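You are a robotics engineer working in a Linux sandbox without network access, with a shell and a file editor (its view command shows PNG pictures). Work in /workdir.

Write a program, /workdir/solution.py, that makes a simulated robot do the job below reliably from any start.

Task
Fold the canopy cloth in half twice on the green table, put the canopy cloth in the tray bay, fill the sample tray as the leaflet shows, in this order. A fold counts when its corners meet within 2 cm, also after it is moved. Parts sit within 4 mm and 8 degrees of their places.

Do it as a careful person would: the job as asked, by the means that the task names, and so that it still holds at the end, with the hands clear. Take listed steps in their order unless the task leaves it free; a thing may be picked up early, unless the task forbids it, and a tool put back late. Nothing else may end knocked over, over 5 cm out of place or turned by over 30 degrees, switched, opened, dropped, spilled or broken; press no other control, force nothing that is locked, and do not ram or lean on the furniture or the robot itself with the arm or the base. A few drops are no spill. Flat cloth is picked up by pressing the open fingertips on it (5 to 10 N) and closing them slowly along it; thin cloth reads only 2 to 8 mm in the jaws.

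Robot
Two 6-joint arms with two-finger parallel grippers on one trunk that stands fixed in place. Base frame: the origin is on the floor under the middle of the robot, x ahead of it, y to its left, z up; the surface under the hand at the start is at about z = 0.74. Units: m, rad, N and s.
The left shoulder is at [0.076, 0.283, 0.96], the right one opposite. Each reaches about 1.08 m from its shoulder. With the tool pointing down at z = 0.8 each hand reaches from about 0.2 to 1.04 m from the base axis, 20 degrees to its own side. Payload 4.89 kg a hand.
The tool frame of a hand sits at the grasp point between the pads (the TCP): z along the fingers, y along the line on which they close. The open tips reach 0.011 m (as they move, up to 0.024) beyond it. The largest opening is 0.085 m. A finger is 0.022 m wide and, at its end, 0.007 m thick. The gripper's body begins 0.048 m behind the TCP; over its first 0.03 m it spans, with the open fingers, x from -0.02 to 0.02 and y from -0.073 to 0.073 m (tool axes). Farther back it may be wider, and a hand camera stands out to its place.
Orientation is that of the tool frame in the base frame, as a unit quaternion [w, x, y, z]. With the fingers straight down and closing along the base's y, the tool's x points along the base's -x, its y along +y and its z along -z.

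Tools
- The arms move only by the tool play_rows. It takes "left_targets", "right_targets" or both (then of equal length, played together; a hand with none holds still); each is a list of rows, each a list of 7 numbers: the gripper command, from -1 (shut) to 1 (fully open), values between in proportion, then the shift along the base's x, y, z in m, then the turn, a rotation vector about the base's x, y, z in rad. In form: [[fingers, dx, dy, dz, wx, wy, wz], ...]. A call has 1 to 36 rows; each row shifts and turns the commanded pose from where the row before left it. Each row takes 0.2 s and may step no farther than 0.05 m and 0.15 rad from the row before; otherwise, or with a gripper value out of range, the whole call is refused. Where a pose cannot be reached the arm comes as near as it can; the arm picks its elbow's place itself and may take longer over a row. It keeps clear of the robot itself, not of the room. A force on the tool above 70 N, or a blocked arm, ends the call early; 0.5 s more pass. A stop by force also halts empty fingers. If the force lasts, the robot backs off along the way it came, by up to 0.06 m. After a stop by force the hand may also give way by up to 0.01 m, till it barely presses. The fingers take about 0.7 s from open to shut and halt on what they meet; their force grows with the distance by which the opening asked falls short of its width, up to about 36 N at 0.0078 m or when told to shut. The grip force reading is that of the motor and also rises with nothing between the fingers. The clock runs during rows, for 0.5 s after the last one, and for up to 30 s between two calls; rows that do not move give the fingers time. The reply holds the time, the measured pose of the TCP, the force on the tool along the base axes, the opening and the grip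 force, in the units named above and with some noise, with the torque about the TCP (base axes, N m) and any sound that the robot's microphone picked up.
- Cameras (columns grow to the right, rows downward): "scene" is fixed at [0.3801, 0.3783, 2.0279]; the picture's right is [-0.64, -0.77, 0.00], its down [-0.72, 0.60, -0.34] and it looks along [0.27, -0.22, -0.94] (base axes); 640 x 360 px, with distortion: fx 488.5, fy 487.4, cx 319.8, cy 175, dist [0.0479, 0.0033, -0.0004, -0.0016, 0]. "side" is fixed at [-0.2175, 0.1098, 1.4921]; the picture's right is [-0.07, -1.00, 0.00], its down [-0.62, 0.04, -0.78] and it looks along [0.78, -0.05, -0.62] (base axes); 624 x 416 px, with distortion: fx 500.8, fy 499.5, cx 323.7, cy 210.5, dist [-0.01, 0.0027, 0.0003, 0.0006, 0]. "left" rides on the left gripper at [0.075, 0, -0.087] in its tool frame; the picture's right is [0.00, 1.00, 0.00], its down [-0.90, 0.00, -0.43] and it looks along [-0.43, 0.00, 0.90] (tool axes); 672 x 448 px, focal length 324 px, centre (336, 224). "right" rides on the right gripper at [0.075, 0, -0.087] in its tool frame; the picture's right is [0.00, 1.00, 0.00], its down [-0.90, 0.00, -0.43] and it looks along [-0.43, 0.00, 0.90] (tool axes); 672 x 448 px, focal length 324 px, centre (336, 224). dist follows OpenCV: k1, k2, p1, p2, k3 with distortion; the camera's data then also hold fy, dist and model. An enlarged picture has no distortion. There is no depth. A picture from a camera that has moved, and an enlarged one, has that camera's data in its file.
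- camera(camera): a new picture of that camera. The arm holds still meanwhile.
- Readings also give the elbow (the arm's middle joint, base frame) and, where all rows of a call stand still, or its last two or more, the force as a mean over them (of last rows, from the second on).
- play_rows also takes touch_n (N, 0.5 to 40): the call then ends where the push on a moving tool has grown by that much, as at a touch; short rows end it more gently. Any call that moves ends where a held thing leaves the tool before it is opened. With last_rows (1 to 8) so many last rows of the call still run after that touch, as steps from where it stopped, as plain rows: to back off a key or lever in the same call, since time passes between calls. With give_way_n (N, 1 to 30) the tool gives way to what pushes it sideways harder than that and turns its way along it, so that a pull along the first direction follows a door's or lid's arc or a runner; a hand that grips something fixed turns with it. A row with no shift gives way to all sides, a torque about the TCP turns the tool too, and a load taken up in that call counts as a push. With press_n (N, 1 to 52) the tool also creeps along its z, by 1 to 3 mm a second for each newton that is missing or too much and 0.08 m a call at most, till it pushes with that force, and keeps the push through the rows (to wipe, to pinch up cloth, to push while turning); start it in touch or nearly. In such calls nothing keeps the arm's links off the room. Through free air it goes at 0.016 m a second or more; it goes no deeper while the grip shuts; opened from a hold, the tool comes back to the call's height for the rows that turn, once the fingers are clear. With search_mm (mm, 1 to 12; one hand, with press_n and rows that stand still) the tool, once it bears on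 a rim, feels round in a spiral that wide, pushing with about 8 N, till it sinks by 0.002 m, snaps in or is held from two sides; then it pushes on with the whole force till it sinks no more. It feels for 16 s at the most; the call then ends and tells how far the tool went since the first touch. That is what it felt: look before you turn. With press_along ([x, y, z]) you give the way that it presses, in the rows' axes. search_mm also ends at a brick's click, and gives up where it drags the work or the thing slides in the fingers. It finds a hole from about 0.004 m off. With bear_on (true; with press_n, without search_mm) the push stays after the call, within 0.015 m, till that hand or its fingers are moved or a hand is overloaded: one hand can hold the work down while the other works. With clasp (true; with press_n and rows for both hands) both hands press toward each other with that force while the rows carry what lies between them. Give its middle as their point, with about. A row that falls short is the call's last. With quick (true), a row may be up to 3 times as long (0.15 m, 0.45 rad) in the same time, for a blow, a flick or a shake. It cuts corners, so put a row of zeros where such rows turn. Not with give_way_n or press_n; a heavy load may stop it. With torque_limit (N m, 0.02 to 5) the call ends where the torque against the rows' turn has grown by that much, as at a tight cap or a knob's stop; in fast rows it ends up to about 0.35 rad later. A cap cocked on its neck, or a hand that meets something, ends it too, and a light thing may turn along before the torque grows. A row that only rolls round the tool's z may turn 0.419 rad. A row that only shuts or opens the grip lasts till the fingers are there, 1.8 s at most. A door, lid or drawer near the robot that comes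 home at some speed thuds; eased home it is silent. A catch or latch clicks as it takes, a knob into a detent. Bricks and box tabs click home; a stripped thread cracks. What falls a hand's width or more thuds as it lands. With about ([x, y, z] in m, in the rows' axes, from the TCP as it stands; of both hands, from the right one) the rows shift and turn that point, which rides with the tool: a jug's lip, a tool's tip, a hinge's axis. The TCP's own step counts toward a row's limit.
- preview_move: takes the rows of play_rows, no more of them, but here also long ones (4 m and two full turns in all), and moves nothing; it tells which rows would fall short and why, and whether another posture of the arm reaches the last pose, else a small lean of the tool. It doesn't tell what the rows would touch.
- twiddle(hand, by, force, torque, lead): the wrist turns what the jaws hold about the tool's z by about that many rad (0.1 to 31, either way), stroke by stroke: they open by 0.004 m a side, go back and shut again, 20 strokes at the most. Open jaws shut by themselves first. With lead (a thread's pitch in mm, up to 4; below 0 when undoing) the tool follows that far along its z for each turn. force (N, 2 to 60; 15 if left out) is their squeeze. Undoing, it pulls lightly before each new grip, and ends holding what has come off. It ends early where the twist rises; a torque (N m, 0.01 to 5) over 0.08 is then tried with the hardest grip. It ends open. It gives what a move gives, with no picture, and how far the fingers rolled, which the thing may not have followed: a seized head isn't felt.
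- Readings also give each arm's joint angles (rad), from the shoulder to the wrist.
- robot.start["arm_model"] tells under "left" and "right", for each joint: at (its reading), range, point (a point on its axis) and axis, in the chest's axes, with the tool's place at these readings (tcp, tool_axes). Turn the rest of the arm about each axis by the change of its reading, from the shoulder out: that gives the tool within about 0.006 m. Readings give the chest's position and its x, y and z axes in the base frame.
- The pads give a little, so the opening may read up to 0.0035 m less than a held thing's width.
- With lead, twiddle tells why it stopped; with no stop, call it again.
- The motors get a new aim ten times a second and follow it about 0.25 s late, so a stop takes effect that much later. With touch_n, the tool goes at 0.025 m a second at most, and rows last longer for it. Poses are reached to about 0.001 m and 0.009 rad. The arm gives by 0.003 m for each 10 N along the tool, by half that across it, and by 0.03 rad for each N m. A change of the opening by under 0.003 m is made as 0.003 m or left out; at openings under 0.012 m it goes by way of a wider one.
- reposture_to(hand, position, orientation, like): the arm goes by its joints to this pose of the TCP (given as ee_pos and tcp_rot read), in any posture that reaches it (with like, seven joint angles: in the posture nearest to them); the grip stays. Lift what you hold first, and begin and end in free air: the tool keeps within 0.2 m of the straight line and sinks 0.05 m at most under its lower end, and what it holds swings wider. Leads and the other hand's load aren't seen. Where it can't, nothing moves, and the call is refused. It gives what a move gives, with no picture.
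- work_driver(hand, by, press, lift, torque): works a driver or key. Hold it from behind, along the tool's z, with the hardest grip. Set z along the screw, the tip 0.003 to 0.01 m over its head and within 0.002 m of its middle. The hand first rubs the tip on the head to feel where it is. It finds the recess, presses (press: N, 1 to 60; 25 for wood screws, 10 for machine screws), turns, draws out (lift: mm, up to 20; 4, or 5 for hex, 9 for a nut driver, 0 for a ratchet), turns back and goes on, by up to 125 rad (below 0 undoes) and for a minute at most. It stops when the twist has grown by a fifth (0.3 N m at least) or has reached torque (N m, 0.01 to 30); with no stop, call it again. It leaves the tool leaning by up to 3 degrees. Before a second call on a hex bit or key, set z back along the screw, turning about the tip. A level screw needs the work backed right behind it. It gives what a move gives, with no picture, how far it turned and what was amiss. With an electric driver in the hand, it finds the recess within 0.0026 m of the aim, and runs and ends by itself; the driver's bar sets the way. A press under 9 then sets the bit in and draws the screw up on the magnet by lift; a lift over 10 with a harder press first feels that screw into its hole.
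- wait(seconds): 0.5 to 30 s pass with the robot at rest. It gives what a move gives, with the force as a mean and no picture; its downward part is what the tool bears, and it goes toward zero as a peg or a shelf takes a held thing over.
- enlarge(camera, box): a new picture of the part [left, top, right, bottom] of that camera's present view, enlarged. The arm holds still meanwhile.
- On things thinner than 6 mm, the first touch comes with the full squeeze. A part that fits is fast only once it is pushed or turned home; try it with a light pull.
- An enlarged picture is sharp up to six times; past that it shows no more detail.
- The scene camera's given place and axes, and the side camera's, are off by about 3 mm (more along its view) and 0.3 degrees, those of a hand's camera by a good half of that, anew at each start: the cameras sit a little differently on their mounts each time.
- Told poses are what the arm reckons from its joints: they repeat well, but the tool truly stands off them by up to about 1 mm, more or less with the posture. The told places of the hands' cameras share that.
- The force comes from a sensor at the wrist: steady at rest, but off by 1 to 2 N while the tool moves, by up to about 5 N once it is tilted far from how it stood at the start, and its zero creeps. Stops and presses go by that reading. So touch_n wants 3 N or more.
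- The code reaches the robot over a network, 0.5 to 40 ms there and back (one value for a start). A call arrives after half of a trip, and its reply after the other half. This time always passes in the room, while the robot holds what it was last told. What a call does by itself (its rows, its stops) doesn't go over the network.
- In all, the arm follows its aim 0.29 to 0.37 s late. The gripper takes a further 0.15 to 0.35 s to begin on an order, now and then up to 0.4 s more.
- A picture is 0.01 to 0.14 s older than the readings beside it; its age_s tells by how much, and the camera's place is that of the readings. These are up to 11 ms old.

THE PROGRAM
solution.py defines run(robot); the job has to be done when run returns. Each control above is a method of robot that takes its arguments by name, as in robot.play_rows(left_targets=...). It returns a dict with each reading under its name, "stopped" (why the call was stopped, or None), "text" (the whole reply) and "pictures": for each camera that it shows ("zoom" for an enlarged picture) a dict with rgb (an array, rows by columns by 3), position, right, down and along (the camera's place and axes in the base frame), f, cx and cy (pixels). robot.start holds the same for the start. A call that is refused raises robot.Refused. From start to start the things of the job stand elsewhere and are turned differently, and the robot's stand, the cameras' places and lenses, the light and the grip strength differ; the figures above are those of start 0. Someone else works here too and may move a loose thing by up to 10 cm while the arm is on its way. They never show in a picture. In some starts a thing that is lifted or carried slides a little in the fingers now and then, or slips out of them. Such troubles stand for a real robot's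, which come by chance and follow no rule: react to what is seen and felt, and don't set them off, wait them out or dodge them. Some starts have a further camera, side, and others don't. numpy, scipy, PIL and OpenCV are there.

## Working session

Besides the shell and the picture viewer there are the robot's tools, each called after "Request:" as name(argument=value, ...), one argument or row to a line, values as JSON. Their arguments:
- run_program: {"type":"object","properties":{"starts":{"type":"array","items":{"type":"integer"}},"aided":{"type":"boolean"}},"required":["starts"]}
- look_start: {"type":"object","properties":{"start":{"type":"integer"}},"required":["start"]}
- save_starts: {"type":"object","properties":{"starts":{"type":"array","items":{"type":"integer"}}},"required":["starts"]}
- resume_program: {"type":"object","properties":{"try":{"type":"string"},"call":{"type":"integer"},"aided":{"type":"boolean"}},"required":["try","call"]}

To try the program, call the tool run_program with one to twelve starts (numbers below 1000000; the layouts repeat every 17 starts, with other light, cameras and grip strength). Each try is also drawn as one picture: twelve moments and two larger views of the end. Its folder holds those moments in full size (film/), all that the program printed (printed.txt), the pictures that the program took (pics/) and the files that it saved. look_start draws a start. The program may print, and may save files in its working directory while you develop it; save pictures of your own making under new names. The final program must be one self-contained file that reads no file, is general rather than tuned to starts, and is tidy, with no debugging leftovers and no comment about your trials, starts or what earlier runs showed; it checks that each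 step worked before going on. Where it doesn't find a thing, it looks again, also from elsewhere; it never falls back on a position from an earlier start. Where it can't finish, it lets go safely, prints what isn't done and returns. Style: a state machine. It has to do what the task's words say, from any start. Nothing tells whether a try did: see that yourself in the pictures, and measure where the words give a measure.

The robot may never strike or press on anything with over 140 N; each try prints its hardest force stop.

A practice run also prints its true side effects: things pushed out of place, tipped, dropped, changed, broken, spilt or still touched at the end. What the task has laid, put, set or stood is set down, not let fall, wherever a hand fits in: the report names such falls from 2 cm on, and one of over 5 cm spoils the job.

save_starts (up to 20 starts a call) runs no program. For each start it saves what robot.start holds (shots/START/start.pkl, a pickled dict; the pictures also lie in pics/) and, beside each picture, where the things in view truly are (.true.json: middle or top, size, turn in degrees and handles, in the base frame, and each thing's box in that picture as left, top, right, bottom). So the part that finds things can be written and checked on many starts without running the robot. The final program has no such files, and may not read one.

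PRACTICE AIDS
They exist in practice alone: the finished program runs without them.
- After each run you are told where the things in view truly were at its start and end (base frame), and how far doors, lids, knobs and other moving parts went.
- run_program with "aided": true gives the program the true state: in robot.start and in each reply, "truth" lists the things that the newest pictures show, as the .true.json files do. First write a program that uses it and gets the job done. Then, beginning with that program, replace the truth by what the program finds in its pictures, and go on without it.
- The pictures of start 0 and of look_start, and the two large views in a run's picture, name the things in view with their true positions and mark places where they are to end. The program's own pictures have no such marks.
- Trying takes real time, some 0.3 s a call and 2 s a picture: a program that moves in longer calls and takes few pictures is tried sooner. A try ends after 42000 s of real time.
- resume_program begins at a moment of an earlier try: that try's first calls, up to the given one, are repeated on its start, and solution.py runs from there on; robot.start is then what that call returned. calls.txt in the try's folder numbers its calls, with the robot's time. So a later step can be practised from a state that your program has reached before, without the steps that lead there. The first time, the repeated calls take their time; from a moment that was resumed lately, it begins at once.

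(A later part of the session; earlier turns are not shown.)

```bash
cd /workdir && cat src/g_job.py src/dbg.py src/x_res.py
```

```text
# ---------------------------------------------------------------- the job

class Job:
    """The state machine: each state does one step, checks it and returns the next state."""

    OVERVIEW = (121, 0, 551, 287)

    def __init__(self, robot):
        self.rig = Rig(robot)
        self.tray = Tray()
        self.spreader = Spreader(self.rig, self.tray)
        self.folder = Folder(self.rig, self.tray)
        self.scooper = Scooper(self.rig, self.tray)
        self.filler = Filler(self.rig, self.tray)
        self.part = self.hold = None
        self.sheet = None
        self.cloth_place = np.array([-0.06, -0.13])
        self.smoothed = False
        self.tries = collections.Counter()
        self.undone = []

    def run(self):
        state = self.find_work_place
        while state:
            state = state()

    def spent(self, step, most):
        """Counts a try at this step; True once there have been too many."""
        self.tries[step] += 1
        return self.tries[step] > most

    def give_up(self, reason):
        self.undone.append(reason)
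        return self.finish

    # -- the work place

    def find_work_place(self):
        rig = self.rig
        views = [View(rig.robot.start["pictures"]["scene"], rig.frame)]
        frame = find_table(views)
        if frame is None:
            rig.move({hand: [rig.pose(hand).moved(0.15 * UP)] for hand in HANDS})
            frame = find_table([rig.view(camera) for camera in rig.robot.start["pictures"]])
        if frame is None:
            self.undone.append("the green table was not found")
            return None
        rig.frame = frame
        rig.blocks["table"] = Block((0, 0), TABLE, 0.0)
        rig.blocks["parts"] = Block((0.475, 0.0), (0.26, 0.66), 0.08)
        rig.move({hand: [rig.pose(hand).moved(max(0.32 - rig.pose(hand).p[2], 0) * UP)] for hand in HANDS})
        return self.find_tray

    def find_tray(self):
        rig = self.rig
        for target in ((0.1, -0.08), (0.25, -0.12), (-0.1, -0.1)):
            rig.make_way("left", rig.facing("left", at(target, 0), 0.62, np.pi / 2), JAW_MAX)
            error = table_error(rig.view("left"))
            if error:
                rig.frame = Frame(rig.frame.to_base(error.origin), rig.frame.yaw + error.yaw)
            view = rig.view("left")
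            rig.blocks.update(find_leaflet(view))
            if self.tray.search(view):
                return self.calibrate
        return self.give_up("the sample tray was not found")

    def calibrate(self):
        """Finds how each hand's camera sits on its mount, from pictures of the sockets from several sides."""
        rig = self.rig
        for hand in HANDS:
            target, views = self.tray.place([0.0, -0.085], PLATE), []
            for turn, distance in ((-1.2, 0.42), (-1.2, 0.24), (0.0, 0.24), (1.2, 0.24)):
                rig.make_way(hand, rig.facing(hand, target, distance, rig.bearing(hand, target) + turn), JAW_MAX)
                views.append(rig.view(hand))
            rig.mounts[hand] = self.tray.calibrate(views)
        rig.blocks["tray"] = self.tray.block()
        return self.inspect_flat

    # -- the cloth

    def see_cloth(self, distance=0.6, hand="left"):
        """Looks at the cloth from over it, from elsewhere if need be; False if it is not found."""
        rig = self.rig
        places = [self.cloth_place, (-0.05, -0.15), (0.2, -0.1), (-0.3, -0.1)]
        for _ in range(6):
            if not places:
                break
            place = places.pop(0)
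            rig.make_way(hand, rig.facing(hand, at(place, 0), distance, np.pi / 2), JAW_MAX)
            self.sheet = Sheet(rig.view(hand, self.OVERVIEW), place, 0.28, self.tray)
            if self.sheet.found:
                self.cloth_place = self.sheet.middle
                if self.sheet.whole or norm(self.sheet.middle - place) < 0.01 and distance >= 0.6:
                    return True
                places.insert(0, self.sheet.middle)
            distance = 0.6
        return self.sheet.found

    def inspect_flat(self):
        if not self.see_cloth():
            return self.give_up("the cloth was not found")
        if self.sheet.area < 0.84 * SIDE ** 2:
            return self.spread
        if self.sheet.flaws().max() > 0.008 and not self.smoothed:
            return self.smooth
        allowed = 0.012 + 0.0015 * self.tries["near miss"]
        if self.sheet.flaws().max() <= allowed and self.folder.grips(self.sheet, PINCH):
            return self.fold_once
        self.tries["near miss"] += self.spreader.laid
        return self.spread

    def spread(self):
        place = None if self.spent("spread", 15) else self.spreader.advance(self.sheet)
        if place is None:
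            return self.give_up("the cloth could not be spread out")
        self.smoothed = not self.spreader.laid
        self.cloth_place = place
        return self.inspect_flat

    def smooth(self):
        corners, sides, flaws = self.sheet.corners(), self.sheet.sides(), self.sheet.flaws()
        for k in np.nonzero(flaws > 0.008)[0]:
            edges = [unit(corners[j % 4] - corners[k]) for j in (k + 1, k - 1)]
            for length, (along, aside) in zip(sides[[k, k - 1]], (edges, edges[::-1])):
                if length <= max(SIDE - 0.007, sides[[k, k - 1]].min()):
                    self.spreader.iron(corners[k], along, aside)
        self.smoothed = True
        return self.inspect_flat

    def fold_once(self):
        if self.spent("fold", 6):
            return self.give_up("the cloth could not be folded")
        self.smoothed = False
        if not self.folder.fold(self.sheet, PINCH, 7):
            return self.inspect_flat
        self.cloth_place = np.array([self.folder.right_edge() - 0.14, -0.21])
        return self.turn_strip

    def turn_strip(self):
        rig = self.rig
        x = self.scooper.fold_place()
        rig.make_way("left", rig.facing("left", [x / 2, -0.255, 0.0], 0.35, np.pi / 2), JAW_MAX)
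        view = rig.view("left")
        self.front, self.front2 = front_edge(view, x), front_edge(view, 0.0)
        if not self.see_cloth(0.45) or self.sheet.area > 0.6 * SIDE ** 2:
            return self.inspect_flat
        self.depth = self.sheet.sides()[[0, 2]].mean()
        self.cloth_place = np.array([x, self.front - Scooper.OVERHANG + self.depth / 2])
        self.folder.swing(self.sheet, -np.pi / 2, self.cloth_place)
        return self.fold_again

    def fold_again(self):
        if not self.see_cloth(0.5) or not self.scooper.fold(self.sheet, self.front, self.depth):
            return self.inspect_flat
        self.cloth_place = np.array([self.cloth_place[0], -0.26])
        return self.turn_packet

    def turn_packet(self):
        if not self.see_cloth(0.35) or self.sheet.area > 0.35 * SIDE ** 2:
            return self.inspect_flat
        self.depth = self.sheet.sides()[[1, 3]].mean()
        self.cloth_place = np.array([0.0, self.front2 - Scooper.OVERHANG + self.depth / 2])
        self.folder.swing(self.sheet, np.pi, self.cloth_place)
        return self.stow

    def stow(self):
        self.see_cloth(0.35)
        if not self.scooper.stow(self.sheet, self.front2, self.depth):
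            return self.give_up("the cloth could not be put in the bay")
        self.cloth_place = self.tray.place(BAY)[:2]
        return self.inspect_bay

    def inspect_bay(self):
        self.see_cloth(0.35, self.scooper.carrier())
        return self.survey

    # -- the parts

    def survey(self):
        filler = self.filler
        views = []
        for spots in (((0.45, 0.14), (0.45, -0.08), (0.45, -0.29)), ((0.15, -0.2), (0.0, -0.1), (0.5, 0.0))):
            views += filler.survey(spots)
            find_parts(filler.parts, views, filler.furniture())
            if all(part.foot is not None for part in filler.parts):
                break
        filler.note_places()
        return self.sight_part

    def sight_part(self):
        filler = self.filler
        part = self.part = next((part for part in filler.parts if not part.seated), None)
        if part is None:
            return self.finish
        if self.spent(part.name, 8):
            return self.give_up(f"the {part.name} and the parts after it are not in the tray")
        hold = None if part.foot is None else filler.choose_hold(part)
        if hold is None or not filler.sight(part, hold):
            return self.survey
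        filler.note_places()
        self.hold = filler.choose_hold(part)
        if self.hold is None or abs(wrap(self.hold.yaw - hold.yaw)) > 0.3:
            return self.sight_part
        return self.pick_part

    def pick_part(self):
        if not self.filler.pick(self.part, self.hold):
            return self.survey
        return self.set_aside if self.hold.socket_yaw is None else self.seat_part

    def set_aside(self):
        self.filler.set_down(self.part, *self.filler.free_spot(self.part, self.hold))
        self.filler.note_places()
        return self.sight_part

    def seat_part(self):
        filler, part, yaw = self.filler, self.part, self.hold.socket_yaw
        if not filler.travel(filler.above(part, filler.socket(part), yaw), speed=0.18) or not filler.holds(part):
            return self.survey
        part.foot = at(filler.socket(part), filler.CLEAR)
        before = self.tray.frame.yaw
        filler.see_tray()
        self.hold.yaw = yaw + self.tray.frame.yaw - before
        if not filler.insert(part, self.hold.yaw):
            return self.set_aside if filler.holds(part) else self.survey
        filler.let_go(part)
        part.foot, part.seated = filler.socket(part), True
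        self.tray.open.discard(part.socket)
        filler.note_places()
        return self.sight_part

    def finish(self):
        rig = self.rig
        rig.move({hand: [rig.rest(hand)] for hand in HANDS})
        for reason in self.undone:
            print("Not done:", reason)


def run(robot):
    Job(robot).run()

import pickle, os, traceback
np.set_printoptions(precision=3, suppress=True, linewidth=200)
def start_no():
    try: return int(os.getcwd().split('start')[-1].split('_')[0].split('/')[0])
    except ValueError: return 0
PlainRig = Rig
class Rig(PlainRig):
    def __init__(s, robot):
        PlainRig.__init__(s, robot); s.T = {}; s.n = 0; s.log = []; s.notes = open('notes.txt', 'w')
        for t in robot.start.get('truth') or []: s.T[t['name']] = t
        for h in HANDS: s.jaws[h] = s.width(h)
    def note(s, *a):
        print(s.n, round(s.last['time']), *a, file=s.notes, flush=True)
    def view(s, camera, box=None):
        v = PlainRig.view(s, camera, box)
        d = dict(v.__dict__); d['rgb'] = cv2.imencode('.png', v.rgb)[1]; d['free'] = cv2.imencode('.png', v.free)[1]
        T = {k: {a: (s.frame.from_base(b) if a in ('centre', 'top', 'own_corners') else b) for a, b in t.items()} for k, t in s.T.items()}
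        pickle.dump((d, T, s.frame.yaw, {h: (s.pose(h).p, s.pose(h).yaw, s.pose(h).lean, s.width(h)) for h in HANDS}), open('view_%03d_%s.pkl' % (s.n, camera), 'wb'))
        return v
    def call(s, c, **k):
        r = PlainRig.call(s, c, **k); s.n += 1
        for t in r.get('truth') or []: s.T[t['name']] = t
        if c == 'play_rows':
            s.note(' '.join('%s %s F%s w%.1f' % (h[0], (s.tip(h) * 1000).round(), s.force(h).round(), s.width(h) * 1000) for h in HANDS if h + '_targets' in k), [x for x in k if 'targets' not in x])
            for l in r['text'].split('\n'):
                if not l.startswith(('time', 'left_', 'right_', 'chest', 'left joints', 'right joints')) and 'as much as was asked' not in l: s.note('  !', l[:200])
        return r
    def corners(s):
        return s.frame.from_base(s.T['canopy cloth']['own_corners']) if 'canopy cloth' in s.T else None
    def cloth(s):
        if 'canopy cloth' not in s.T: return ''
        c = s.T['canopy cloth']; C = s.corners(); D = np.sort(np.linalg.norm(C[:, None] - C, axis=-1)[np.triu_indices(4, 1)])
        return '%s top%d pairs%s' % ((C * 1000).round().astype(int).tolist(), (c['top_z'] - .74) * 1000, (D[[0, 1, 5]] * 1000).round().astype(int).tolist())
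    def snap(s, sh, tag):
        s.note('SNAP', tag, s.cloth(), *(('area%.2f' % (sh.area / SIDE ** 2), 'sides', (sh.sides() * 1000).round(), 'flaws', (sh.flaws() * 1000).round()) if sh.found else ()))
        pickle.dump((sh.__dict__ | {'grid': sh.grid.__dict__, 'stripes': sh.stripes.astype(np.float16), 'depth': None}, s.corners()), open('snap_%03d_%s.pkl' % (s.n, tag), 'wb'))
PlainFolder = Folder
class Folder(PlainFolder):
    def _centred(s, pose, sheet, view):
        q = PlainFolder._centred(s, pose, sheet, view); s.rig.note('CENTRE', ((q.p - pose.p) * 1000).round(1), 'lean', q.lean, s.rig.cloth()); return q
    def pinch(s, grips, force):
        ok = PlainFolder.pinch(s, grips, force)
        for h in grips: s.rig.view(h)
        s.rig.note('PINCHED', s.rig.cloth()); return ok
    def _lay_poses(s, hand, x, yaw):
        r = PlainFolder._lay_poses(s, hand, x, yaw); s.rig.note('LAY', hand, r and r[3].lean); return r
PlainScooper = Scooper
class Scooper(PlainScooper):
    def spied(s, method, *a):
        rig = s.rig; play = rig.play; rig.note('FRONT', a[1:])
        def spy(rows, **k):
            ok = play(rows, **k); h = list(rows)[0]
            if rig.jaws[h] < 0.03 and len(rows) == 1: rig.view(h); rig.note('   ', rig.cloth())
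            return ok
        rig.play = spy
        try: return method(s, *a)
        finally: del rig.play
    def stow(s, *a): return s.spied(PlainScooper.stow, *a)
    def fold(s, *a): return s.spied(PlainScooper.fold, *a)
plain_end = strip_end
def strip_end(view, frame):
    f = plain_end(view, frame); print('END', ((f.origin - frame.origin) * 1000).round(), (f.origin * 1000).round(), round(f.yaw, 2)); return f
def run_no():
    try: return int(os.getcwd().split('/')[-1][:3])
    except ValueError: return 0
def resumed(robot):
    J = DJob(robot); rig = J.rig
    rig.call('camera', camera='scene'); t = rig.T['green table']; yaw = np.radians(t['yaw'])
    rig.frame = Frame(t['top'], wrap(yaw + np.pi * (np.array(t['top'][:2]) @ left_of(toward(yaw)) < 0)))
    t = rig.T['sample tray']; J.tray.frame = Frame(at(rig.frame.from_base(t['centre']), 0), wrap(np.radians(t['yaw']) - rig.frame.yaw, np.pi))
    rig.blocks.update({'table': Block((0, 0), TABLE, 0.0), 'parts': Block((0.475, 0.0), (0.26, 0.66), 0.08), 'tray': J.tray.block()})
    rig.blocks.update({f"leaflet {k}": Block([0.2, 0.09 + back + 0.1], [0.5, 0.2], top) for k, (back, top) in enumerate(((0.0, 0.07), (0.035, 0.14), (0.07, 0.27)))})
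    J.cloth_place = rig.corners().mean(0)[:2] - [0, 0.05]
    return J
class DJob(Job):
    def see_cloth(s, *a):
        ok = Job.see_cloth(s, *a); s.rig.snap(s.sheet, s.before[:9] + '-' + s.now[:9])
        if ok: s.hist.append('%.2f' % (s.sheet.area / SIDE ** 2) + ('/%d' % (s.sheet.flaws().max() * 1000) if s.sheet.area > .84 * SIDE ** 2 else ''))
        if s.now not in ('inspect_flat',) and s.rig.cloth(): s.hist.append(s.rig.cloth().split('pairs')[1].replace(' ', ''))
        return ok
    def run(s, state=None, stop=()):
        state = state or s.find_work_place; s.hist = []; s.now = ''
        try:
            while state and state.__name__ not in stop:
                s.before, s.now = s.now, state.__name__; s.rig.note('STATE', s.now, s.rig.mounts if s.before == 'calibrate' else '')
                if s.now not in ('inspect_flat', 'find_work_place', 'find_tray', 'calibrate', 'spread'): s.hist.append(s.now)
                state = state()
                if s.now in ('turn_strip', 'turn_packet', 'fold_again') and state == s.inspect_flat: break
                if s.now == 'spread': s.hist.append('s' if s.spreader.slid else 'P%d' % len(s.spreader.known) if s.spreader.laid else 'miss')
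        except Exception: print(traceback.format_exc()[-900:])
        print(' '.join(s.hist))
def run(robot):
    DJob(robot).run()
def run(robot):
    J = resumed(robot); J.run(J.turn_strip)
```

```bash
cd /workdir && cat src/c_sheet.py src/d_cloth.py
```

```text
# ---------------------------------------------------------------- seeing the cloth

SIDE = 0.28
STRIPE_INSETS = (0.022, 0.033)
STRIPE_WIDTH = 0.012
STRIPE_PITCH = 0.056


def strip_end(view, frame):
    """The frame moved onto the far right corner of the cloth, if the picture shows that near it."""
    edges = Edges.joined([Edges.line((0.0, -0.07), (0.0, -0.01), 0.003, 20), Edges.line((-0.01, 0.0), (-0.12, 0.0), 0.003, 30)])
    found, count = align(frame, view, [(edges, 1 - greenness(view.rgb), 0.3)], (0.025, 0.008), 0.003)
    return found if count >= 32 else frame


class Tip:
    """A point of the cloth's outline, its two edges, and how like one of its own corners it looks."""

    def __init__(self, xy, edges, likeness):
        self.xy, self.edges, self.likeness = xy, edges, likeness
        self.inward = unit(edges[0] + edges[1])
        self.angle = float(np.arccos(np.clip(edges[0] @ edges[1], -1, 1)))


class Sheet:
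    """The cloth as one picture shows it, mapped onto the table."""

    def __init__(self, view, centre, reach, tray, height=0.003):
        self.grid = Grid(np.asarray(centre[:2]) - reach, np.asarray(centre[:2]) + reach, 0.001)
        points = self.grid.points(height)
        self.rgb = view.sample(points)
        self.seen = ndimage.binary_erosion(view.shows(points)) & inside(points, TABLE + [0.0, 0.2])
        self.on_green = (points[..., 1] > FRONT + 0.003) & (tray.block().beside(points) > 0.008)
        red, green, blue = log_colours(self.rgb, 1.0).transpose(2, 0, 1)
        self.stripes = green - blue + 1.5 * (green - red)
        self.mask = self._cut_out(blue - green, blue - red)
        self.area = self.mask.sum() * self.grid.step ** 2
        self.found = self.area > 0.006
        if self.found:
            rows, columns = np.nonzero(self.mask)
            self.middle = self.grid.place([columns.mean(), rows.mean()])
            self.whole = not (ndimage.binary_dilation(self.mask, iterations=3) & ~self.seen).any()
            self.outline = self._trace()
            self.depth = cv2.distanceTransform(self.mask.astype(np.uint8), cv2.DIST_L2, 5) * self.grid.step

    def _cut_out(self, blueness, depth):
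        if not self.seen.any():
            return self.seen
        table = self.seen & (blueness < np.percentile(blueness[self.seen], 10) + 0.08)
        blueness, depth = blueness - np.median(blueness[table]), depth - np.median(depth[table])
        sure = self.seen & (blueness > 0.55) & (depth > 0.5)
        likely = (sure | self.seen & self.on_green & (blueness > 0.4) & (depth > 0.22)).astype(np.uint8)
        labels, count = ndimage.label(cv2.morphologyEx(likely, cv2.MORPH_OPEN, np.ones((3, 3), np.uint8)))
        votes = np.bincount(labels[sure], minlength=count + 1)
        votes[0] = 0
        if votes.max() < 200:
            return np.zeros_like(sure)
        return ndimage.binary_fill_holes(labels == votes.argmax())

    def _trace(self):
        """The outline, counter-clockwise, a point to each millimetre."""
        contours, _ = cv2.findContours(self.mask.astype(np.uint8), cv2.RETR_EXTERNAL, cv2.CHAIN_APPROX_NONE)
        line = max(contours, key=len)
        line = line[::1 if cv2.contourArea(line, oriented=True) > 0 else -1, 0].astype(float)
        line = ndimage.gaussian_filter1d(line, 1.0, axis=0, mode="wrap")
        along = np.concatenate([[0], np.cumsum(np.linalg.norm(np.diff(line, axis=0), axis=1))])
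        marks = np.arange(0, along[-1], 1.0)
        return self.grid.place(np.stack([np.interp(marks, along, line[:, k]) for k in (0, 1)], -1))

    def covers(self, xy):
        return self.grid.read(self.mask.astype(np.float32), xy)

    def unmoved(self, view):
        """Whether another picture still shows the table around the outline, and not within it."""
        green = greenness(view.rgb)
        inward = (np.roll(self.outline, -5, 0) - np.roll(self.outline, 5, 0)) @ [[0, 100], [-100, 0]]
        within, around = (np.column_stack([self.outline + shift * inward, np.full(len(inward), 0.004)])[None]
                          for shift in (0.008, -0.008))
        colours = log_colours(view.sample(around))
        wrong = (view.sample(within, green) > 0.6) | (colours[..., 2] - colours[..., 0] > 0.7)
        seen = view.shows(within) & view.shows(around)
        return (wrong & seen).sum() <= 0.12 * seen.sum()

    def corners(self):
        """Where four straight lines along its sides meet, counter-clockwise from the near left."""
        box = cv2.boxPoints(cv2.minAreaRect(self.outline.astype(np.float32))).astype(float)
        box = np.array(sorted(box, key=lambda corner: heading(corner - box.mean(0))))
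        for _ in range(2):
            lines = []
            for a, b in zip(box, np.roll(box, -1, 0)):
                along, off = turned(self.outline - a, -heading(b - a)).T
                near = (np.abs(along / norm(b - a) - 0.5) < 0.42) & (off < 0.045)
                if near.sum() < 20:
                    return box
                lines.append(cv2.fitLine(self.outline[near].astype(np.float32), cv2.DIST_L1, 0, 1e-4, 1e-3).ravel())
            normals = np.array([left_of(line[:2]) for line in lines])
            offsets = np.array([normal @ line[2:] for normal, line in zip(normals, lines)])
            box = np.array([np.linalg.lstsq(normals[[k - 1, k]], offsets[[k - 1, k]], rcond=None)[0] for k in range(4)])
        return box

    def sides(self):
        """The lengths of its near, right, far and left sides."""
        corners = self.corners()
        return np.linalg.norm(np.roll(corners, -1, 0) - corners, axis=1)

    def flaws(self):
        """How far each corner falls short of that of the cloth laid flat."""
        short = np.maximum(SIDE - self.sides(), 0)
        missing = np.linalg.norm(self.outline - self.corners()[:, None], axis=-1).min(1)
        return missing + 0.6 * np.maximum(short, np.roll(short, 1))

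    def stripe_offset(self, xy, way, band=0.01):
        """How far from xy, along way, the nearest stripe crosses."""
        steps = np.linspace(-STRIPE_PITCH, STRIPE_PITCH, 113)
        patch = xy + steps[:, None, None] * way + np.linspace(-band, band, 21)[None, :, None] * left_of(way)
        profile = self.grid.read(self.stripes, patch).mean(1) * np.hanning(len(steps))
        return float(np.angle(profile @ np.exp(2j * np.pi * steps / STRIPE_PITCH))) * STRIPE_PITCH / (2 * np.pi)

    def carried_to(self, other, turn):
        """The map of places on this sheet to those on the other, which is it after a slide and about this turn."""
        rows, columns = np.nonzero(self.mask[::6, ::6])
        spots = self.grid.place(6 * np.column_stack([columns, rows])) - self.middle
        turn = max(turn + np.radians(np.arange(-45, 46, 5)),
                   key=lambda t: other.covers(other.middle + turned(spots, t)).mean() - 0.03 * abs(t - turn))
        return lambda xy: other.middle + turned(xy - self.middle, turn)

    def _angles(self, span):
        back, on = (np.roll(self.outline, k, 0) - self.outline for k in (span, -span))
        return np.arctan2(on[:, 0] * back[:, 1] - on[:, 1] * back[:, 0], (on * back).sum(1)) % (2 * np.pi)

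    def tips(self):
        line = self.outline
        angle = np.minimum(self._angles(18), self._angles(45) + 0.1)
        sharpest = (angle == ndimage.minimum_filter1d(angle, 31, mode="wrap")) & (angle < 2.35)
        clear = ndimage.binary_erosion(self.seen, iterations=6).astype(np.float32)
        tips = []
        for k in np.nonzero(sharpest & (self.grid.read(clear, line) > 0.5))[0]:
            edges = [unit(line[(k + sense * 30) % len(line)] - line[(k + sense * 4) % len(line)]) for sense in (1, -1)]
            xy = line[k] - 0.001 * unit(edges[0] + edges[1])
            tips.append(Tip(xy, edges, self._corner_likeness(xy, edges)))
        return tips

    def _corner_likeness(self, xy, edges):
        """At its own corners, the cloth's first stripes cross at set distances from both edges."""
        steps = np.arange(0.004, 0.047, 0.002)
        patch = xy + steps[:, None, None] * edges[0] + steps[None, :, None] * edges[1]
        inside = self.covers(patch) > 0.5
        if inside.mean() < 0.7:
            return 0.0
        seen = self.grid.read(self.stripes, patch)[inside]
        seen = unit(seen - seen.mean())
        insets = np.arange(0.014, 0.04, 0.0015)
        trust = np.exp(-0.5 * (np.abs(insets[:, None] + 0.001 - STRIPE_INSETS).min(1) / 0.007) ** 2)
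        bands = np.clip((STRIPE_WIDTH / 2 - np.abs(steps - insets[:, None])) / 0.005 + 0.5, 0, 1)
        drawn = np.maximum(bands[:, None, :, None], bands[None, :, None, :])[:, :, inside]
        drawn = drawn - drawn.mean(-1, keepdims=True)
        match = drawn @ seen / (np.linalg.norm(drawn, axis=-1) + 1e-9)
        square = np.exp(-0.5 * (np.arcsin(np.clip(edges[0] @ edges[1], -1, 1)) / 0.45) ** 2)
        return float(max((match * trust * trust[:, None]).max(), 0) * square)


# ---------------------------------------------------------------- handling the cloth

PINCH = 0.036
DOWN = [0.0, 0.0, -1.0]


class Grip:
    """A hand's pose on the cloth, which finger stays still (+1, -1 or 0 for neither) and its yaw for laying."""

    def __init__(self, pose, steady=0.0, lay_yaw=None):
        self.pose, self.steady, self.lay_yaw = pose, steady, lay_yaw


class ClothHands:
    """The ways in which the hands take, move and lay the cloth."""

    def __init__(self, rig, tray):
        self.rig, self.tray = rig, tray

    def right_edge(self):
        """How far toward the tray the cloth is laid."""
        return min(self.tray.place([-TRAY[0] / 2, y])[0] for y in (-TRAY[1] / 2, TRAY[1] / 2)) - 0.03

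    def level(self, hand, xy, yaw, opening=PINCH, shift=0.0, splay=0.0):
        """The pose with both fingertips down at xy, from which the hand can shift along its jaws, or None."""
        rig = self.rig
        way = toward(yaw) * np.sign(np.cos(yaw - rig.bearing(hand, at(xy, 0))))
        lean = splay * toward(yaw)
        for spot in (xy + shift * left_of(toward(yaw)), xy):
            pose = rig.tipped(hand, at(spot, 0.004), yaw, lean, way, opening, most=0.85 - norm(lean))
            if pose is None:
                return None
            lean = pose.lean
        pose = pose.moved(at(unit(lean) * min(norm(lean), 0.3) * 0.012, 0.009 * np.sin(norm(lean)) - 0.004))
        return pose if rig.room(hand, pose, opening) > 0.002 else None

    def hover(self, hand, pose, height):
        """The pose over the given one, leaning more if the reach asks for it."""
        tip = pose.p + finger_length(0.0) * pose.axes[:, 2] + height * UP
        return self.rig.tipped(hand, tip, pose.yaw, pose.lean) or pose.backed(height)

    def touch_down(self, poses):
        """Lowers each hand from just over its pose till it touches."""
        for hand, pose in poses.items():
            self.rig.go(hand, pose.moved(-0.008 * UP), touch_n=4)

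    def work_jaws(self, grips, start, end, force):
        """Shuts or opens the fingers slowly while they press on the cloth."""
        rig = self.rig
        openings = [start, *np.linspace(start, end, 1 + round(abs(end - start) / 0.0065)), end, end]
        for hand, grip in grips.items():
            steady = grip.steady * left_of(toward(rig.pose(hand).yaw))
            rig.play({hand: [rig.row(hand, at(steady * (before - after) / 2, 0), jaws=after)
                             for before, after in zip(openings, openings[1:])]}, press_n=force, press_along=DOWN)
            rig.jaws[hand] = end

    def approach(self, grips, opening=PINCH):
        self.rig.move({hand: [self.hover(hand, grip.pose, 0.14)] for hand, grip in grips.items()},
                      jaws={hand: opening for hand in grips})

    def come_down(self, poses):
        self.rig.move({hand: [pose.moved(0.04 * UP), pose.moved(0.014 * UP)] for hand, pose in poses.items()})
        self.touch_down(poses)

    def hold_down(self, hand):
        self.rig.play({hand: [self.rig.row(hand)] * 3}, press_n=8, press_along=DOWN, bear_on=True)

    def pinch(self, grips, force=7):
        """Pinches the cloth up from over it and lifts it a little; unless all hands hold it, they let go again."""
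        rig = self.rig
        self.come_down({hand: grip.pose for hand, grip in grips.items()})
        self.work_jaws(grips, rig.jaws[next(iter(grips))], 0.0, force)
        rig.move({hand: [rig.pose(hand).moved(0.02 * UP)] for hand in grips}, speed=0.1)
        held = self.holding(grips)
        if len(held) < len(grips):
            self.unpinch(held)
            self.leave(grips)
        return len(held) == len(grips)

    def holding(self, grips):
        return {hand: grip for hand, grip in grips.items() if self.rig.width(hand) > 0.0006}

    def unpinch(self, grips):
        """Sets the pinched cloth down and smooths each pinch out again, while the other hand holds it."""
        rig = self.rig
        for hand in grips:
            self.touch_down({hand: rig.pose(hand).moved(-rig.tip(hand)[2] * UP)})
        for hand, grip in grips.items():
            self.work_jaws({hand: grip}, 0.0, PINCH + 0.01, 4)
            outward = -grip.steady * left_of(toward(rig.pose(hand).yaw))
            if len(grips) > 1 and outward[0] * OUTWARD[hand] > 0.9:
                rig.go(hand, rig.pose(hand).moved(at(0.032 * outward, 0)), speed=0.04, press_n=3, press_along=DOWN)
                if hand == "left":
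                    self.hold_down(hand)

    def leave(self, hands):
        rig = self.rig
        if any(rig.jaws[hand] < 0.018 for hand in hands):
            rig.set_jaws({hand: max(rig.jaws[hand], PINCH) for hand in hands})
        rig.move({hand: [self.hover(hand, rig.pose(hand), height) for height in (0.03, 0.12)] for hand in hands})

    def slide(self, hand, sheet, opening, track):
        """Presses the open fingertips on the cloth's middle and takes it along a track of (xy, turn), if it can."""
        rig = self.rig
        track = [(sheet.middle, 0.0)] + track
        yaws = rig.bearing(hand, at(track[-1][0], 0)) - track[-1][1] / 2 + np.radians(np.arange(-75, 76, 15))

        def footing(k):
            soles = sheet.middle + np.outer([-1, 1], left_of(toward(yaws[k]))) * (opening / 2 + 0.003)
            return min(sheet.grid.read(sheet.depth, soles).min(), 0.025) - 0.001 * abs(k - 5)

        for k in sorted(range(len(yaws)), key=footing, reverse=True):
            poses = [self.level(hand, xy, yaws[k] + turn, opening) for xy, turn in track]
            if all(poses):
                break
        else:
            return False
        rig.go(hand, self.hover(hand, poses[0], 0.1), poses[0].moved(0.03 * UP), jaws=opening)
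        rig.go(hand, poses[0].moved(-0.008 * UP), touch_n=3)
        lift = (rig.pose(hand).p - poses[0].p)[2]
        rig.go(hand, *[pose.moved(lift * UP) for pose in poses[1:]], speed=0.07, turn=0.6, press_n=3, press_along=DOWN)
        rig.go(hand, self.hover(hand, rig.pose(hand), 0.1))
        return True

    def iron(self, corner, along, aside):
< truncated lines 289-410 >
...xy = good[np.linalg.norm(good - tip.xy, axis=1).argmin()]
                    cost = norm(xy - tip.xy) + 0.02 * abs(skew) * tip.likeness + 0.002 * abs(roll)
                    options.append((cost, xy, yaw, lay_yaw))
        for _, xy, yaw, lay_yaw in sorted(options, key=lambda option: option[0]):
            steady = np.sign((xy - tip.xy) @ left_of(toward(yaw)))
            pose = self.level(hand, xy, yaw, shift=steady * PINCH / 2)
            if pose and xy[1] > FRONT + 0.02:
                return Grip(pose, steady, lay_yaw)
        return None

    def _grips(self, sheet, a, b):
        slant = heading(b.xy - a.xy)
        if abs(slant) > 1.1:
            return None
        grips = {hand: self._grip(hand, sheet, tip, slant) for hand, tip in zip(HANDS, (a, b))}
        return grips if all(grips.values()) else None

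    def _arrange(self, sheet, a, b):
        """Slides the cloth so that these tips lie where the hands can take them."""
        outline, edge = sheet.outline[::5] - sheet.middle, self.right_edge()

        def excess(turn):
            return turned(outline, turn)[:, 0].max() - turned(b.xy - sheet.middle, turn)[0]

        square = -heading(b.xy - a.xy)
        turn = min(square - np.radians([0, 15, 30]), key=lambda t: excess(t) + 0.03 * abs(t - square))
        ends = turned([a.xy - sheet.middle, b.xy - sheet.middle], turn)
        goal = np.array([edge - min(max(excess(turn) - 0.02, 0), 0.02) - ends[1, 0],
                         min(self.FAR_EDGE - ends[:, 1].max(), -0.1)])
        track = []
        for share in np.linspace(0, 1, 9)[1:]:
            xy = sheet.middle + min(2 * share, 1) * (goal - sheet.middle)
            if share < 1:
                xy -= np.maximum(xy + turned(outline, share * turn).max(0) - [edge + 0.02, 0.07], 0)
            track.append((xy, share * (turn + np.clip(0.3 * turn, -0.4, 0.4) * sheet.area / SIDE ** 2)))
        if not self.slide("left", sheet, 0.075, track):
            return False
        self.slid, self.slides = (sheet, turn), self.slides + 1
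        return True

    def _carry(self, grips, span, way, **options):
        """Takes the hands, span apart, along a way of (y from where they lay the cloth, z); gives those that hold."""
        rig = self.rig
        spots = {hand: self._lay_spot(hand, grip.lay_yaw) for hand, grip in grips.items()}
        if len(grips) > 1:
            spots["left"][0] = spots["right"][0] - span
        paths = {}
        for hand, grip in grips.items():
            end = self.level(hand, spots[hand] + [0.0, way[-1][0]], grip.lay_yaw, shift=-grip.steady * 0.056)
            leans = [end.lean if end and z < 0.038 else (0.0, 0.0) for _, z in way]
            paths[hand] = [rig.tipped(hand, at(spots[hand] + [0.0, y], z), grip.lay_yaw, lean) or rig.pose(hand)
                           for (y, z), lean in zip(way, leans)]
        if not rig.move(paths, **options):
            rig.move({hand: path[-1:] for hand, path in paths.items()}, **options)
        return self.holding(grips)

    def _take(self, grips, tips):
        """Lifts the cloth by these tips, draws it taut and lays it out behind them."""
        rig = self.rig
        values = {hand: min(self._worth(tip), 1.0) for hand, tip in tips.items()}
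        self.approach(grips)
        if not self.pinch(grips):
            self.misses = (self.misses + 1) % 3
            return np.mean([tip.xy for tip in tips.values()], 0) - [0.0, 0.08]
        span = max(norm(rig.tip("left") - rig.tip("right")) - 0.01, 0.13)
        rig.move({hand: [self.hover(hand, rig.pose(hand), 0.14)] for hand in grips})
        both = len(self._carry(grips, span, [(-0.12, 0.32), (-0.22, 0.32)])) > 1
        if both:
            rig.go("left", rig.pose("left").moved([span - 0.38, 0, 0]), touch_n=4)
            span = rig.tip("right")[0] - rig.tip("left")[0] - 0.003
        short = both * float(np.interp(span, [0.26, 0.32], [0.0, 0.06]))
        if both and min(values.values()) > 0.5 and span < 0.275:
            way = [(-0.34, 0.31), (-0.335, 0.13), (-0.28, 0.06), (-0.15, 0.04)]
        else:
            way = [(-0.26, 0.29 - short), (-0.21, 0.22 - short), (-0.06 - short, 0.06)]
        held = self._carry(grips, span, way + [(0.008 - short, 0.036), (-short, 0.018)], speed=0.14)
        spots = {hand: rig.tip(hand)[:2] + [0.03 * OUTWARD[hand], 0.02] for hand in held}
        self.unpinch(held)
        self.leave(grips)
        self.slides, self.misses, self.laid = 0, 0, bool(held)
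        self.known = [(xy, 0.9 * values[hand]) for hand, xy in spots.items()]
        self.taken = list(spots.values()) or [tip.xy for tip in tips.values()]
        return np.array([self.right_edge() - 0.15, -0.16])


class Folder(ClothHands):
    """Folds the cloth in half by lifting it at its middle line with both hands and laying it down on one side."""

    INSET = 0.016
    SPLAY = 0.24
    YAWS = {"left": 0.0, "right": np.pi}

    def grips(self, sheet, opening):
        """Pinches just inside the middles of the left and right edges, or None."""
        corners = sheet.corners()
        middles = {"left": (corners[3] + corners[0]) / 2, "right": (corners[1] + corners[2]) / 2}
        line = middles["right"] - middles["left"]
        splay = self.SPLAY * (norm(line) < 0.2)
        poses = {hand: self.level(hand, xy - self.INSET * OUTWARD[hand] * unit(line), heading(line) + self.YAWS[hand],
                                  opening, splay=splay) for hand, xy in middles.items()}
        if abs(heading(line)) > 0.4 or not all(poses.values()):
            return None
        return {hand: Grip(pose) for hand, pose in poses.items()}

    def fold(self, sheet, opening, force):
        """False if the cloth was not lifted."""
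        rig, grips = self.rig, self.grips(sheet, opening)
        width = sheet.sides()[[0, 2]].mean()
        right = self.right_edge() - self.INSET
        xs = {"left": right - width + 2 * self.INSET + 0.003, "right": right}
        paths = {hand: self._lay_poses(hand, x, self.SPLAY * (width < 0.2)) for hand, x in xs.items()}
        if not grips or not all(paths.values()):
            return False
        self.approach(grips, opening)
        for hand, grip in grips.items():
            view = rig.view(hand)
            if not sheet.unmoved(view):
                return False
            grip.pose = self._centred(grip.pose, sheet, view)
        if not self.pinch(grips, force):
            return False
        rig.move({hand: [self.hover(hand, rig.pose(hand), 0.155), path[0]] for hand, path in paths.items()}, speed=0.12)
        rig.move({hand: path[1:-1] for hand, path in paths.items()}, speed=0.09)
        rig.set_jaws({hand: 0.025 for hand in grips})
        rig.move({hand: [path[-1], self.hover(hand, path[-1], 0.1)] for hand, path in paths.items()}, speed=0.12)
        return True

    def _lay_poses(self, hand, x, splay):
        """The hand's way along -y, tipping the ridge over as far as reach and room allow, or None."""
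        rig, yaw = self.rig, self.YAWS[hand]
        way = [(-0.08, 0.17, 0.2), (-0.1, 0.135, 0.3), (-0.22, 0.03, 0.7), (-0.27, 0.008, 0.8), (-0.305, 0.04, 0.8)]
        for most in np.arange(0.8, 0.05, -0.05):
            poses = [rig.tipped(hand, [x, y, z], yaw, splay * toward(yaw) + [0.0, min(lean, most)], most=0.55)
                     for y, z, lean in way]
            if all(pose and rig.room(hand, pose, 0.025) > 0.002 for pose in poses):
                return poses
        return None

    def _centred(self, pose, sheet, view):
        """The pose shifted along its jaws onto the cloth's middle line, which runs just beside a stripe."""
        way, spot = left_of(toward(pose.yaw)), (pose.p + finger_length(PINCH) * pose.axes[:, 2])[:2]
        beside = np.sign(sheet.stripe_offset(sheet.corners().mean(0), way, 0.05)) * np.ptp(STRIPE_INSETS) / 2
        shift = Sheet(view, spot, 0.1, self.tray).stripe_offset(spot + beside * way, way)
        return pose.moved(at(np.clip(shift, -0.01, 0.01) * way, 0))

    def swing(self, sheet, turn, goal):
        """Slides the folded cloth to where it has room, turns it there till it is square to the table, and on to goal."""
        corners = sheet.corners()
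        turn -= heading(corners[1] + corners[2] - corners[0] - corners[3])
        off = sheet.middle - corners.mean(0)
        reach = np.linalg.norm(corners - sheet.middle, axis=1).max()
        pivot = np.array([min(goal[0], self.right_edge() + 0.02 - reach), max(goal[1], FRONT + reach)])
        track = [(pivot, share * turn) for share in np.linspace(0, 1, 5)] if abs(turn) > 0.4 else []
        return self.slide("left", sheet, 0.075, track + [(goal + turned(off, turn), turn)])


class Scooper(ClothHands):
    """Takes all layers of the folded cloth by an end that stands out over the table's front."""

    OVERHANG = 0.022
    GAP = 0.003
    TO_CORNER = 0.02
    FLAT = 1.3

    @staticmethod
    def _resting(tip, yaw, lean, opening):
        """The pose with the jaws one over the other and the lower fingertip at tip."""
        pose = Pose(tip, yaw, lean)
        lower = pose.axes[:, 1] * -np.sign(pose.axes[2, 1])
        return pose.moved(-finger_length(opening) * pose.axes[:, 2] - opening / 2 * lower)

    def _work_upper_jaw(self, hand, tip, yaw, lean, openings):
        """Takes the jaws through these openings while the lower fingertip stays at tip."""
        rig = self.rig
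        steps = [rig.pose(hand).p] + [self._resting(tip, yaw, lean, opening).p for opening in openings]
        rig.jaws[hand] = openings[-1]
        rig.play({hand: [rig.row(hand, b - a, jaws=opening) for a, b, opening in zip(steps, steps[1:], openings)]
                  + [rig.row(hand)] * 2})

    def scoop(self, hand, x, front, yaw):
        """Sweeps the drooping layers up with the lower finger and shuts the jaws; False if they hold nothing."""
        rig, y = self.rig, front - self.GAP
        way = [(0.06, 0.1, 0.8), (0.065, 0.0, 1.15), (0.04, -0.04, self.FLAT), (0.0, -0.04, self.FLAT),
               (0.0, -0.022, self.FLAT), (0.007, -0.003, self.FLAT), (0.0, -0.003, self.FLAT)]
        poses = [self._resting([x, y - back, z], yaw, (0.0, lean), JAW_MAX) for back, z, lean in way]
        rig.make_way(hand, poses[0], JAW_MAX)
        rig.go(hand, *poses[1:3])
        rig.go(hand, poses[3], speed=0.08)
        rig.go(hand, *poses[4:], speed=0.03)
        self._work_upper_jaw(hand, [x, y - 0.001, -0.001], yaw, (0.0, self.FLAT), np.linspace(JAW_MAX, 0.0, 9)[1:])
        if rig.width(hand) > 0.001:
            return True
        rig.set_jaws({hand: JAW_MAX})
        rig.go(hand, *poses[1::-1])
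        return False

    def let_go(self, hand):
        """Opens the jaws a little and draws the lower finger out from under the cloth."""
        rig = self.rig
        pose = rig.pose(hand)
        self._work_upper_jaw(hand, rig.tip(hand), pose.yaw, pose.lean, [0.008, 0.016])
        out = rig.pose(hand).moved(at(-0.03 * unit(pose.lean), 0.0))
        rig.go(hand, *[self.hover(hand, out, height) for height in (0.022, 0.1)], speed=0.1)

    def fold_place(self):
        """The x at which the left hand reaches farthest over the table's front."""
        root = self.rig.frame.from_base(self.rig.arms["left"].root)
        return float(np.clip(root[0] + 0.255, -0.2, self.right_edge() - 0.075))

    def fold(self, sheet, front, length):
        """Turns the strip's near half over onto its far half; False if it was not lifted."""
        rig, hand, yaw = self.rig, "left", np.pi
        corners = sheet.corners()
        x = corners[:2, 0].mean() + 0.003
        held = length - (corners[2:, 1].mean() - front) - self.GAP
        if not self.scoop(hand, x, front, yaw):
            return False
        to_corner, radius = np.array([corners[1, 0] - x - 0.003, held]), length / 2 - held
        end = Frame([corners[2, 0], front + 0.008 + length / 2, 0.0], 0.0)

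        def over(back, z, lean):
            tip = end.to_base([-to_corner[0], -back, z])
            return self._resting(tip, yaw + end.yaw, turned([0.0, lean], end.yaw), 0.0)

        def arc(degrees, slack):
            angle = np.radians(degrees)
            back, z = (radius - slack) * toward(angle) + [length / 2, 0.0]
            return over(back, z, np.clip(np.pi / 2 - angle - 0.3 * (degrees < 60), -most, 0.85))

        most = next((lean for lean in np.arange(0.9, 0.3, -0.05) if rig.reaches(hand, over(held, 0.011, -lean - 0.04))), 0.3)
        rig.go(hand, arc(14, 0.0), speed=0.08)
        rig.go(hand, *[arc(degrees, 0.004) for degrees in (25, 45, 70, 90)], speed=0.1)
        end = strip_end(rig.view(hand), end)
        rig.go(hand, *[arc(degrees, 0.007) for degrees in (110, 130, 150)], speed=0.08)
        rig.go(hand, over(held, 0.011, -most), speed=0.05)
        self.let_go(hand)
        return True

    def carrier(self):
        """The hand that reaches the bay with the least stretch."""
        return min(HANDS, key=lambda hand: self.rig.posture(hand, Pose(self.tray.place(BAY, 0.1), 0.0, (0.0, 0.5))).stretch)

    def _lay_poses(self, hand, yaw, x, near, length):
        """The way on which the hanging packet is laid with its held end at near, as flat as there is room for."""
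        rig, turn = self.rig, self.tray.frame.yaw
        for last in np.arange(0.9, 0.45, -0.05):
            way = [(0.115, length + 0.07, 0.5), (0.11, length + 0.005, 0.5), (0.04, 0.055, (0.5 + last) / 2), (0.0, 0.018, last)]
            poses = [rig.tipped(hand, self.tray.place([x, near + y], z), yaw + turn, turned([0.0, lean], turn))
                     for y, z, lean in way]
            if all(poses) and min(rig.room(hand, pose, 0.018, ["tray"]) for pose in poses) > 0.008:
                return poses
        return None

    def stow(self, sheet, front, depth):
        """Lays the packet in the bay; False if it was not lifted."""
        rig, hand, yaw = self.rig, self.carrier(), np.pi
        corners = sheet.corners()
        x, y = corners[:, 0].mean() - self.TO_CORNER, front - self.GAP
        held = depth - (corners[2:, 1].mean() - y)
        lift = [rig.tipped(hand, [x, y + on, z], yaw, (0.0, lean)) for on, z, lean in ((0.015, 0.05, 1.2), (0.08, 0.19, 0.5))]
        lay = self._lay_poses(hand, yaw, BAY[0] - self.TO_CORNER, BAY[1] - depth / 2 + held + 0.005, depth - held)
        if not lay or not all(lift) or not self.scoop(hand, x, front, yaw):
            return False
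        if rig.go(hand, *lift, lay[0], speed=0.12) and rig.go(hand, *lay[1:], speed=0.06):
            self.let_go(hand)
        else:
            self.leave([hand])
        return True

    def pat(self, spot):
        """Presses the packet in the bay flat at one place."""
        rig, hand = self.rig, self.carrier()
        pose = rig.tipped(hand, at(spot, FLOOR + 0.004), self.tray.frame.yaw + np.pi / 2)
        rig.go(hand, self.hover(hand, pose, 0.06), pose.moved(0.02 * UP), jaws=0.0)
        rig.go(hand, pose.moved(-0.004 * UP), touch_n=5)
        rig.go(hand, self.hover(hand, pose, 0.06))
```

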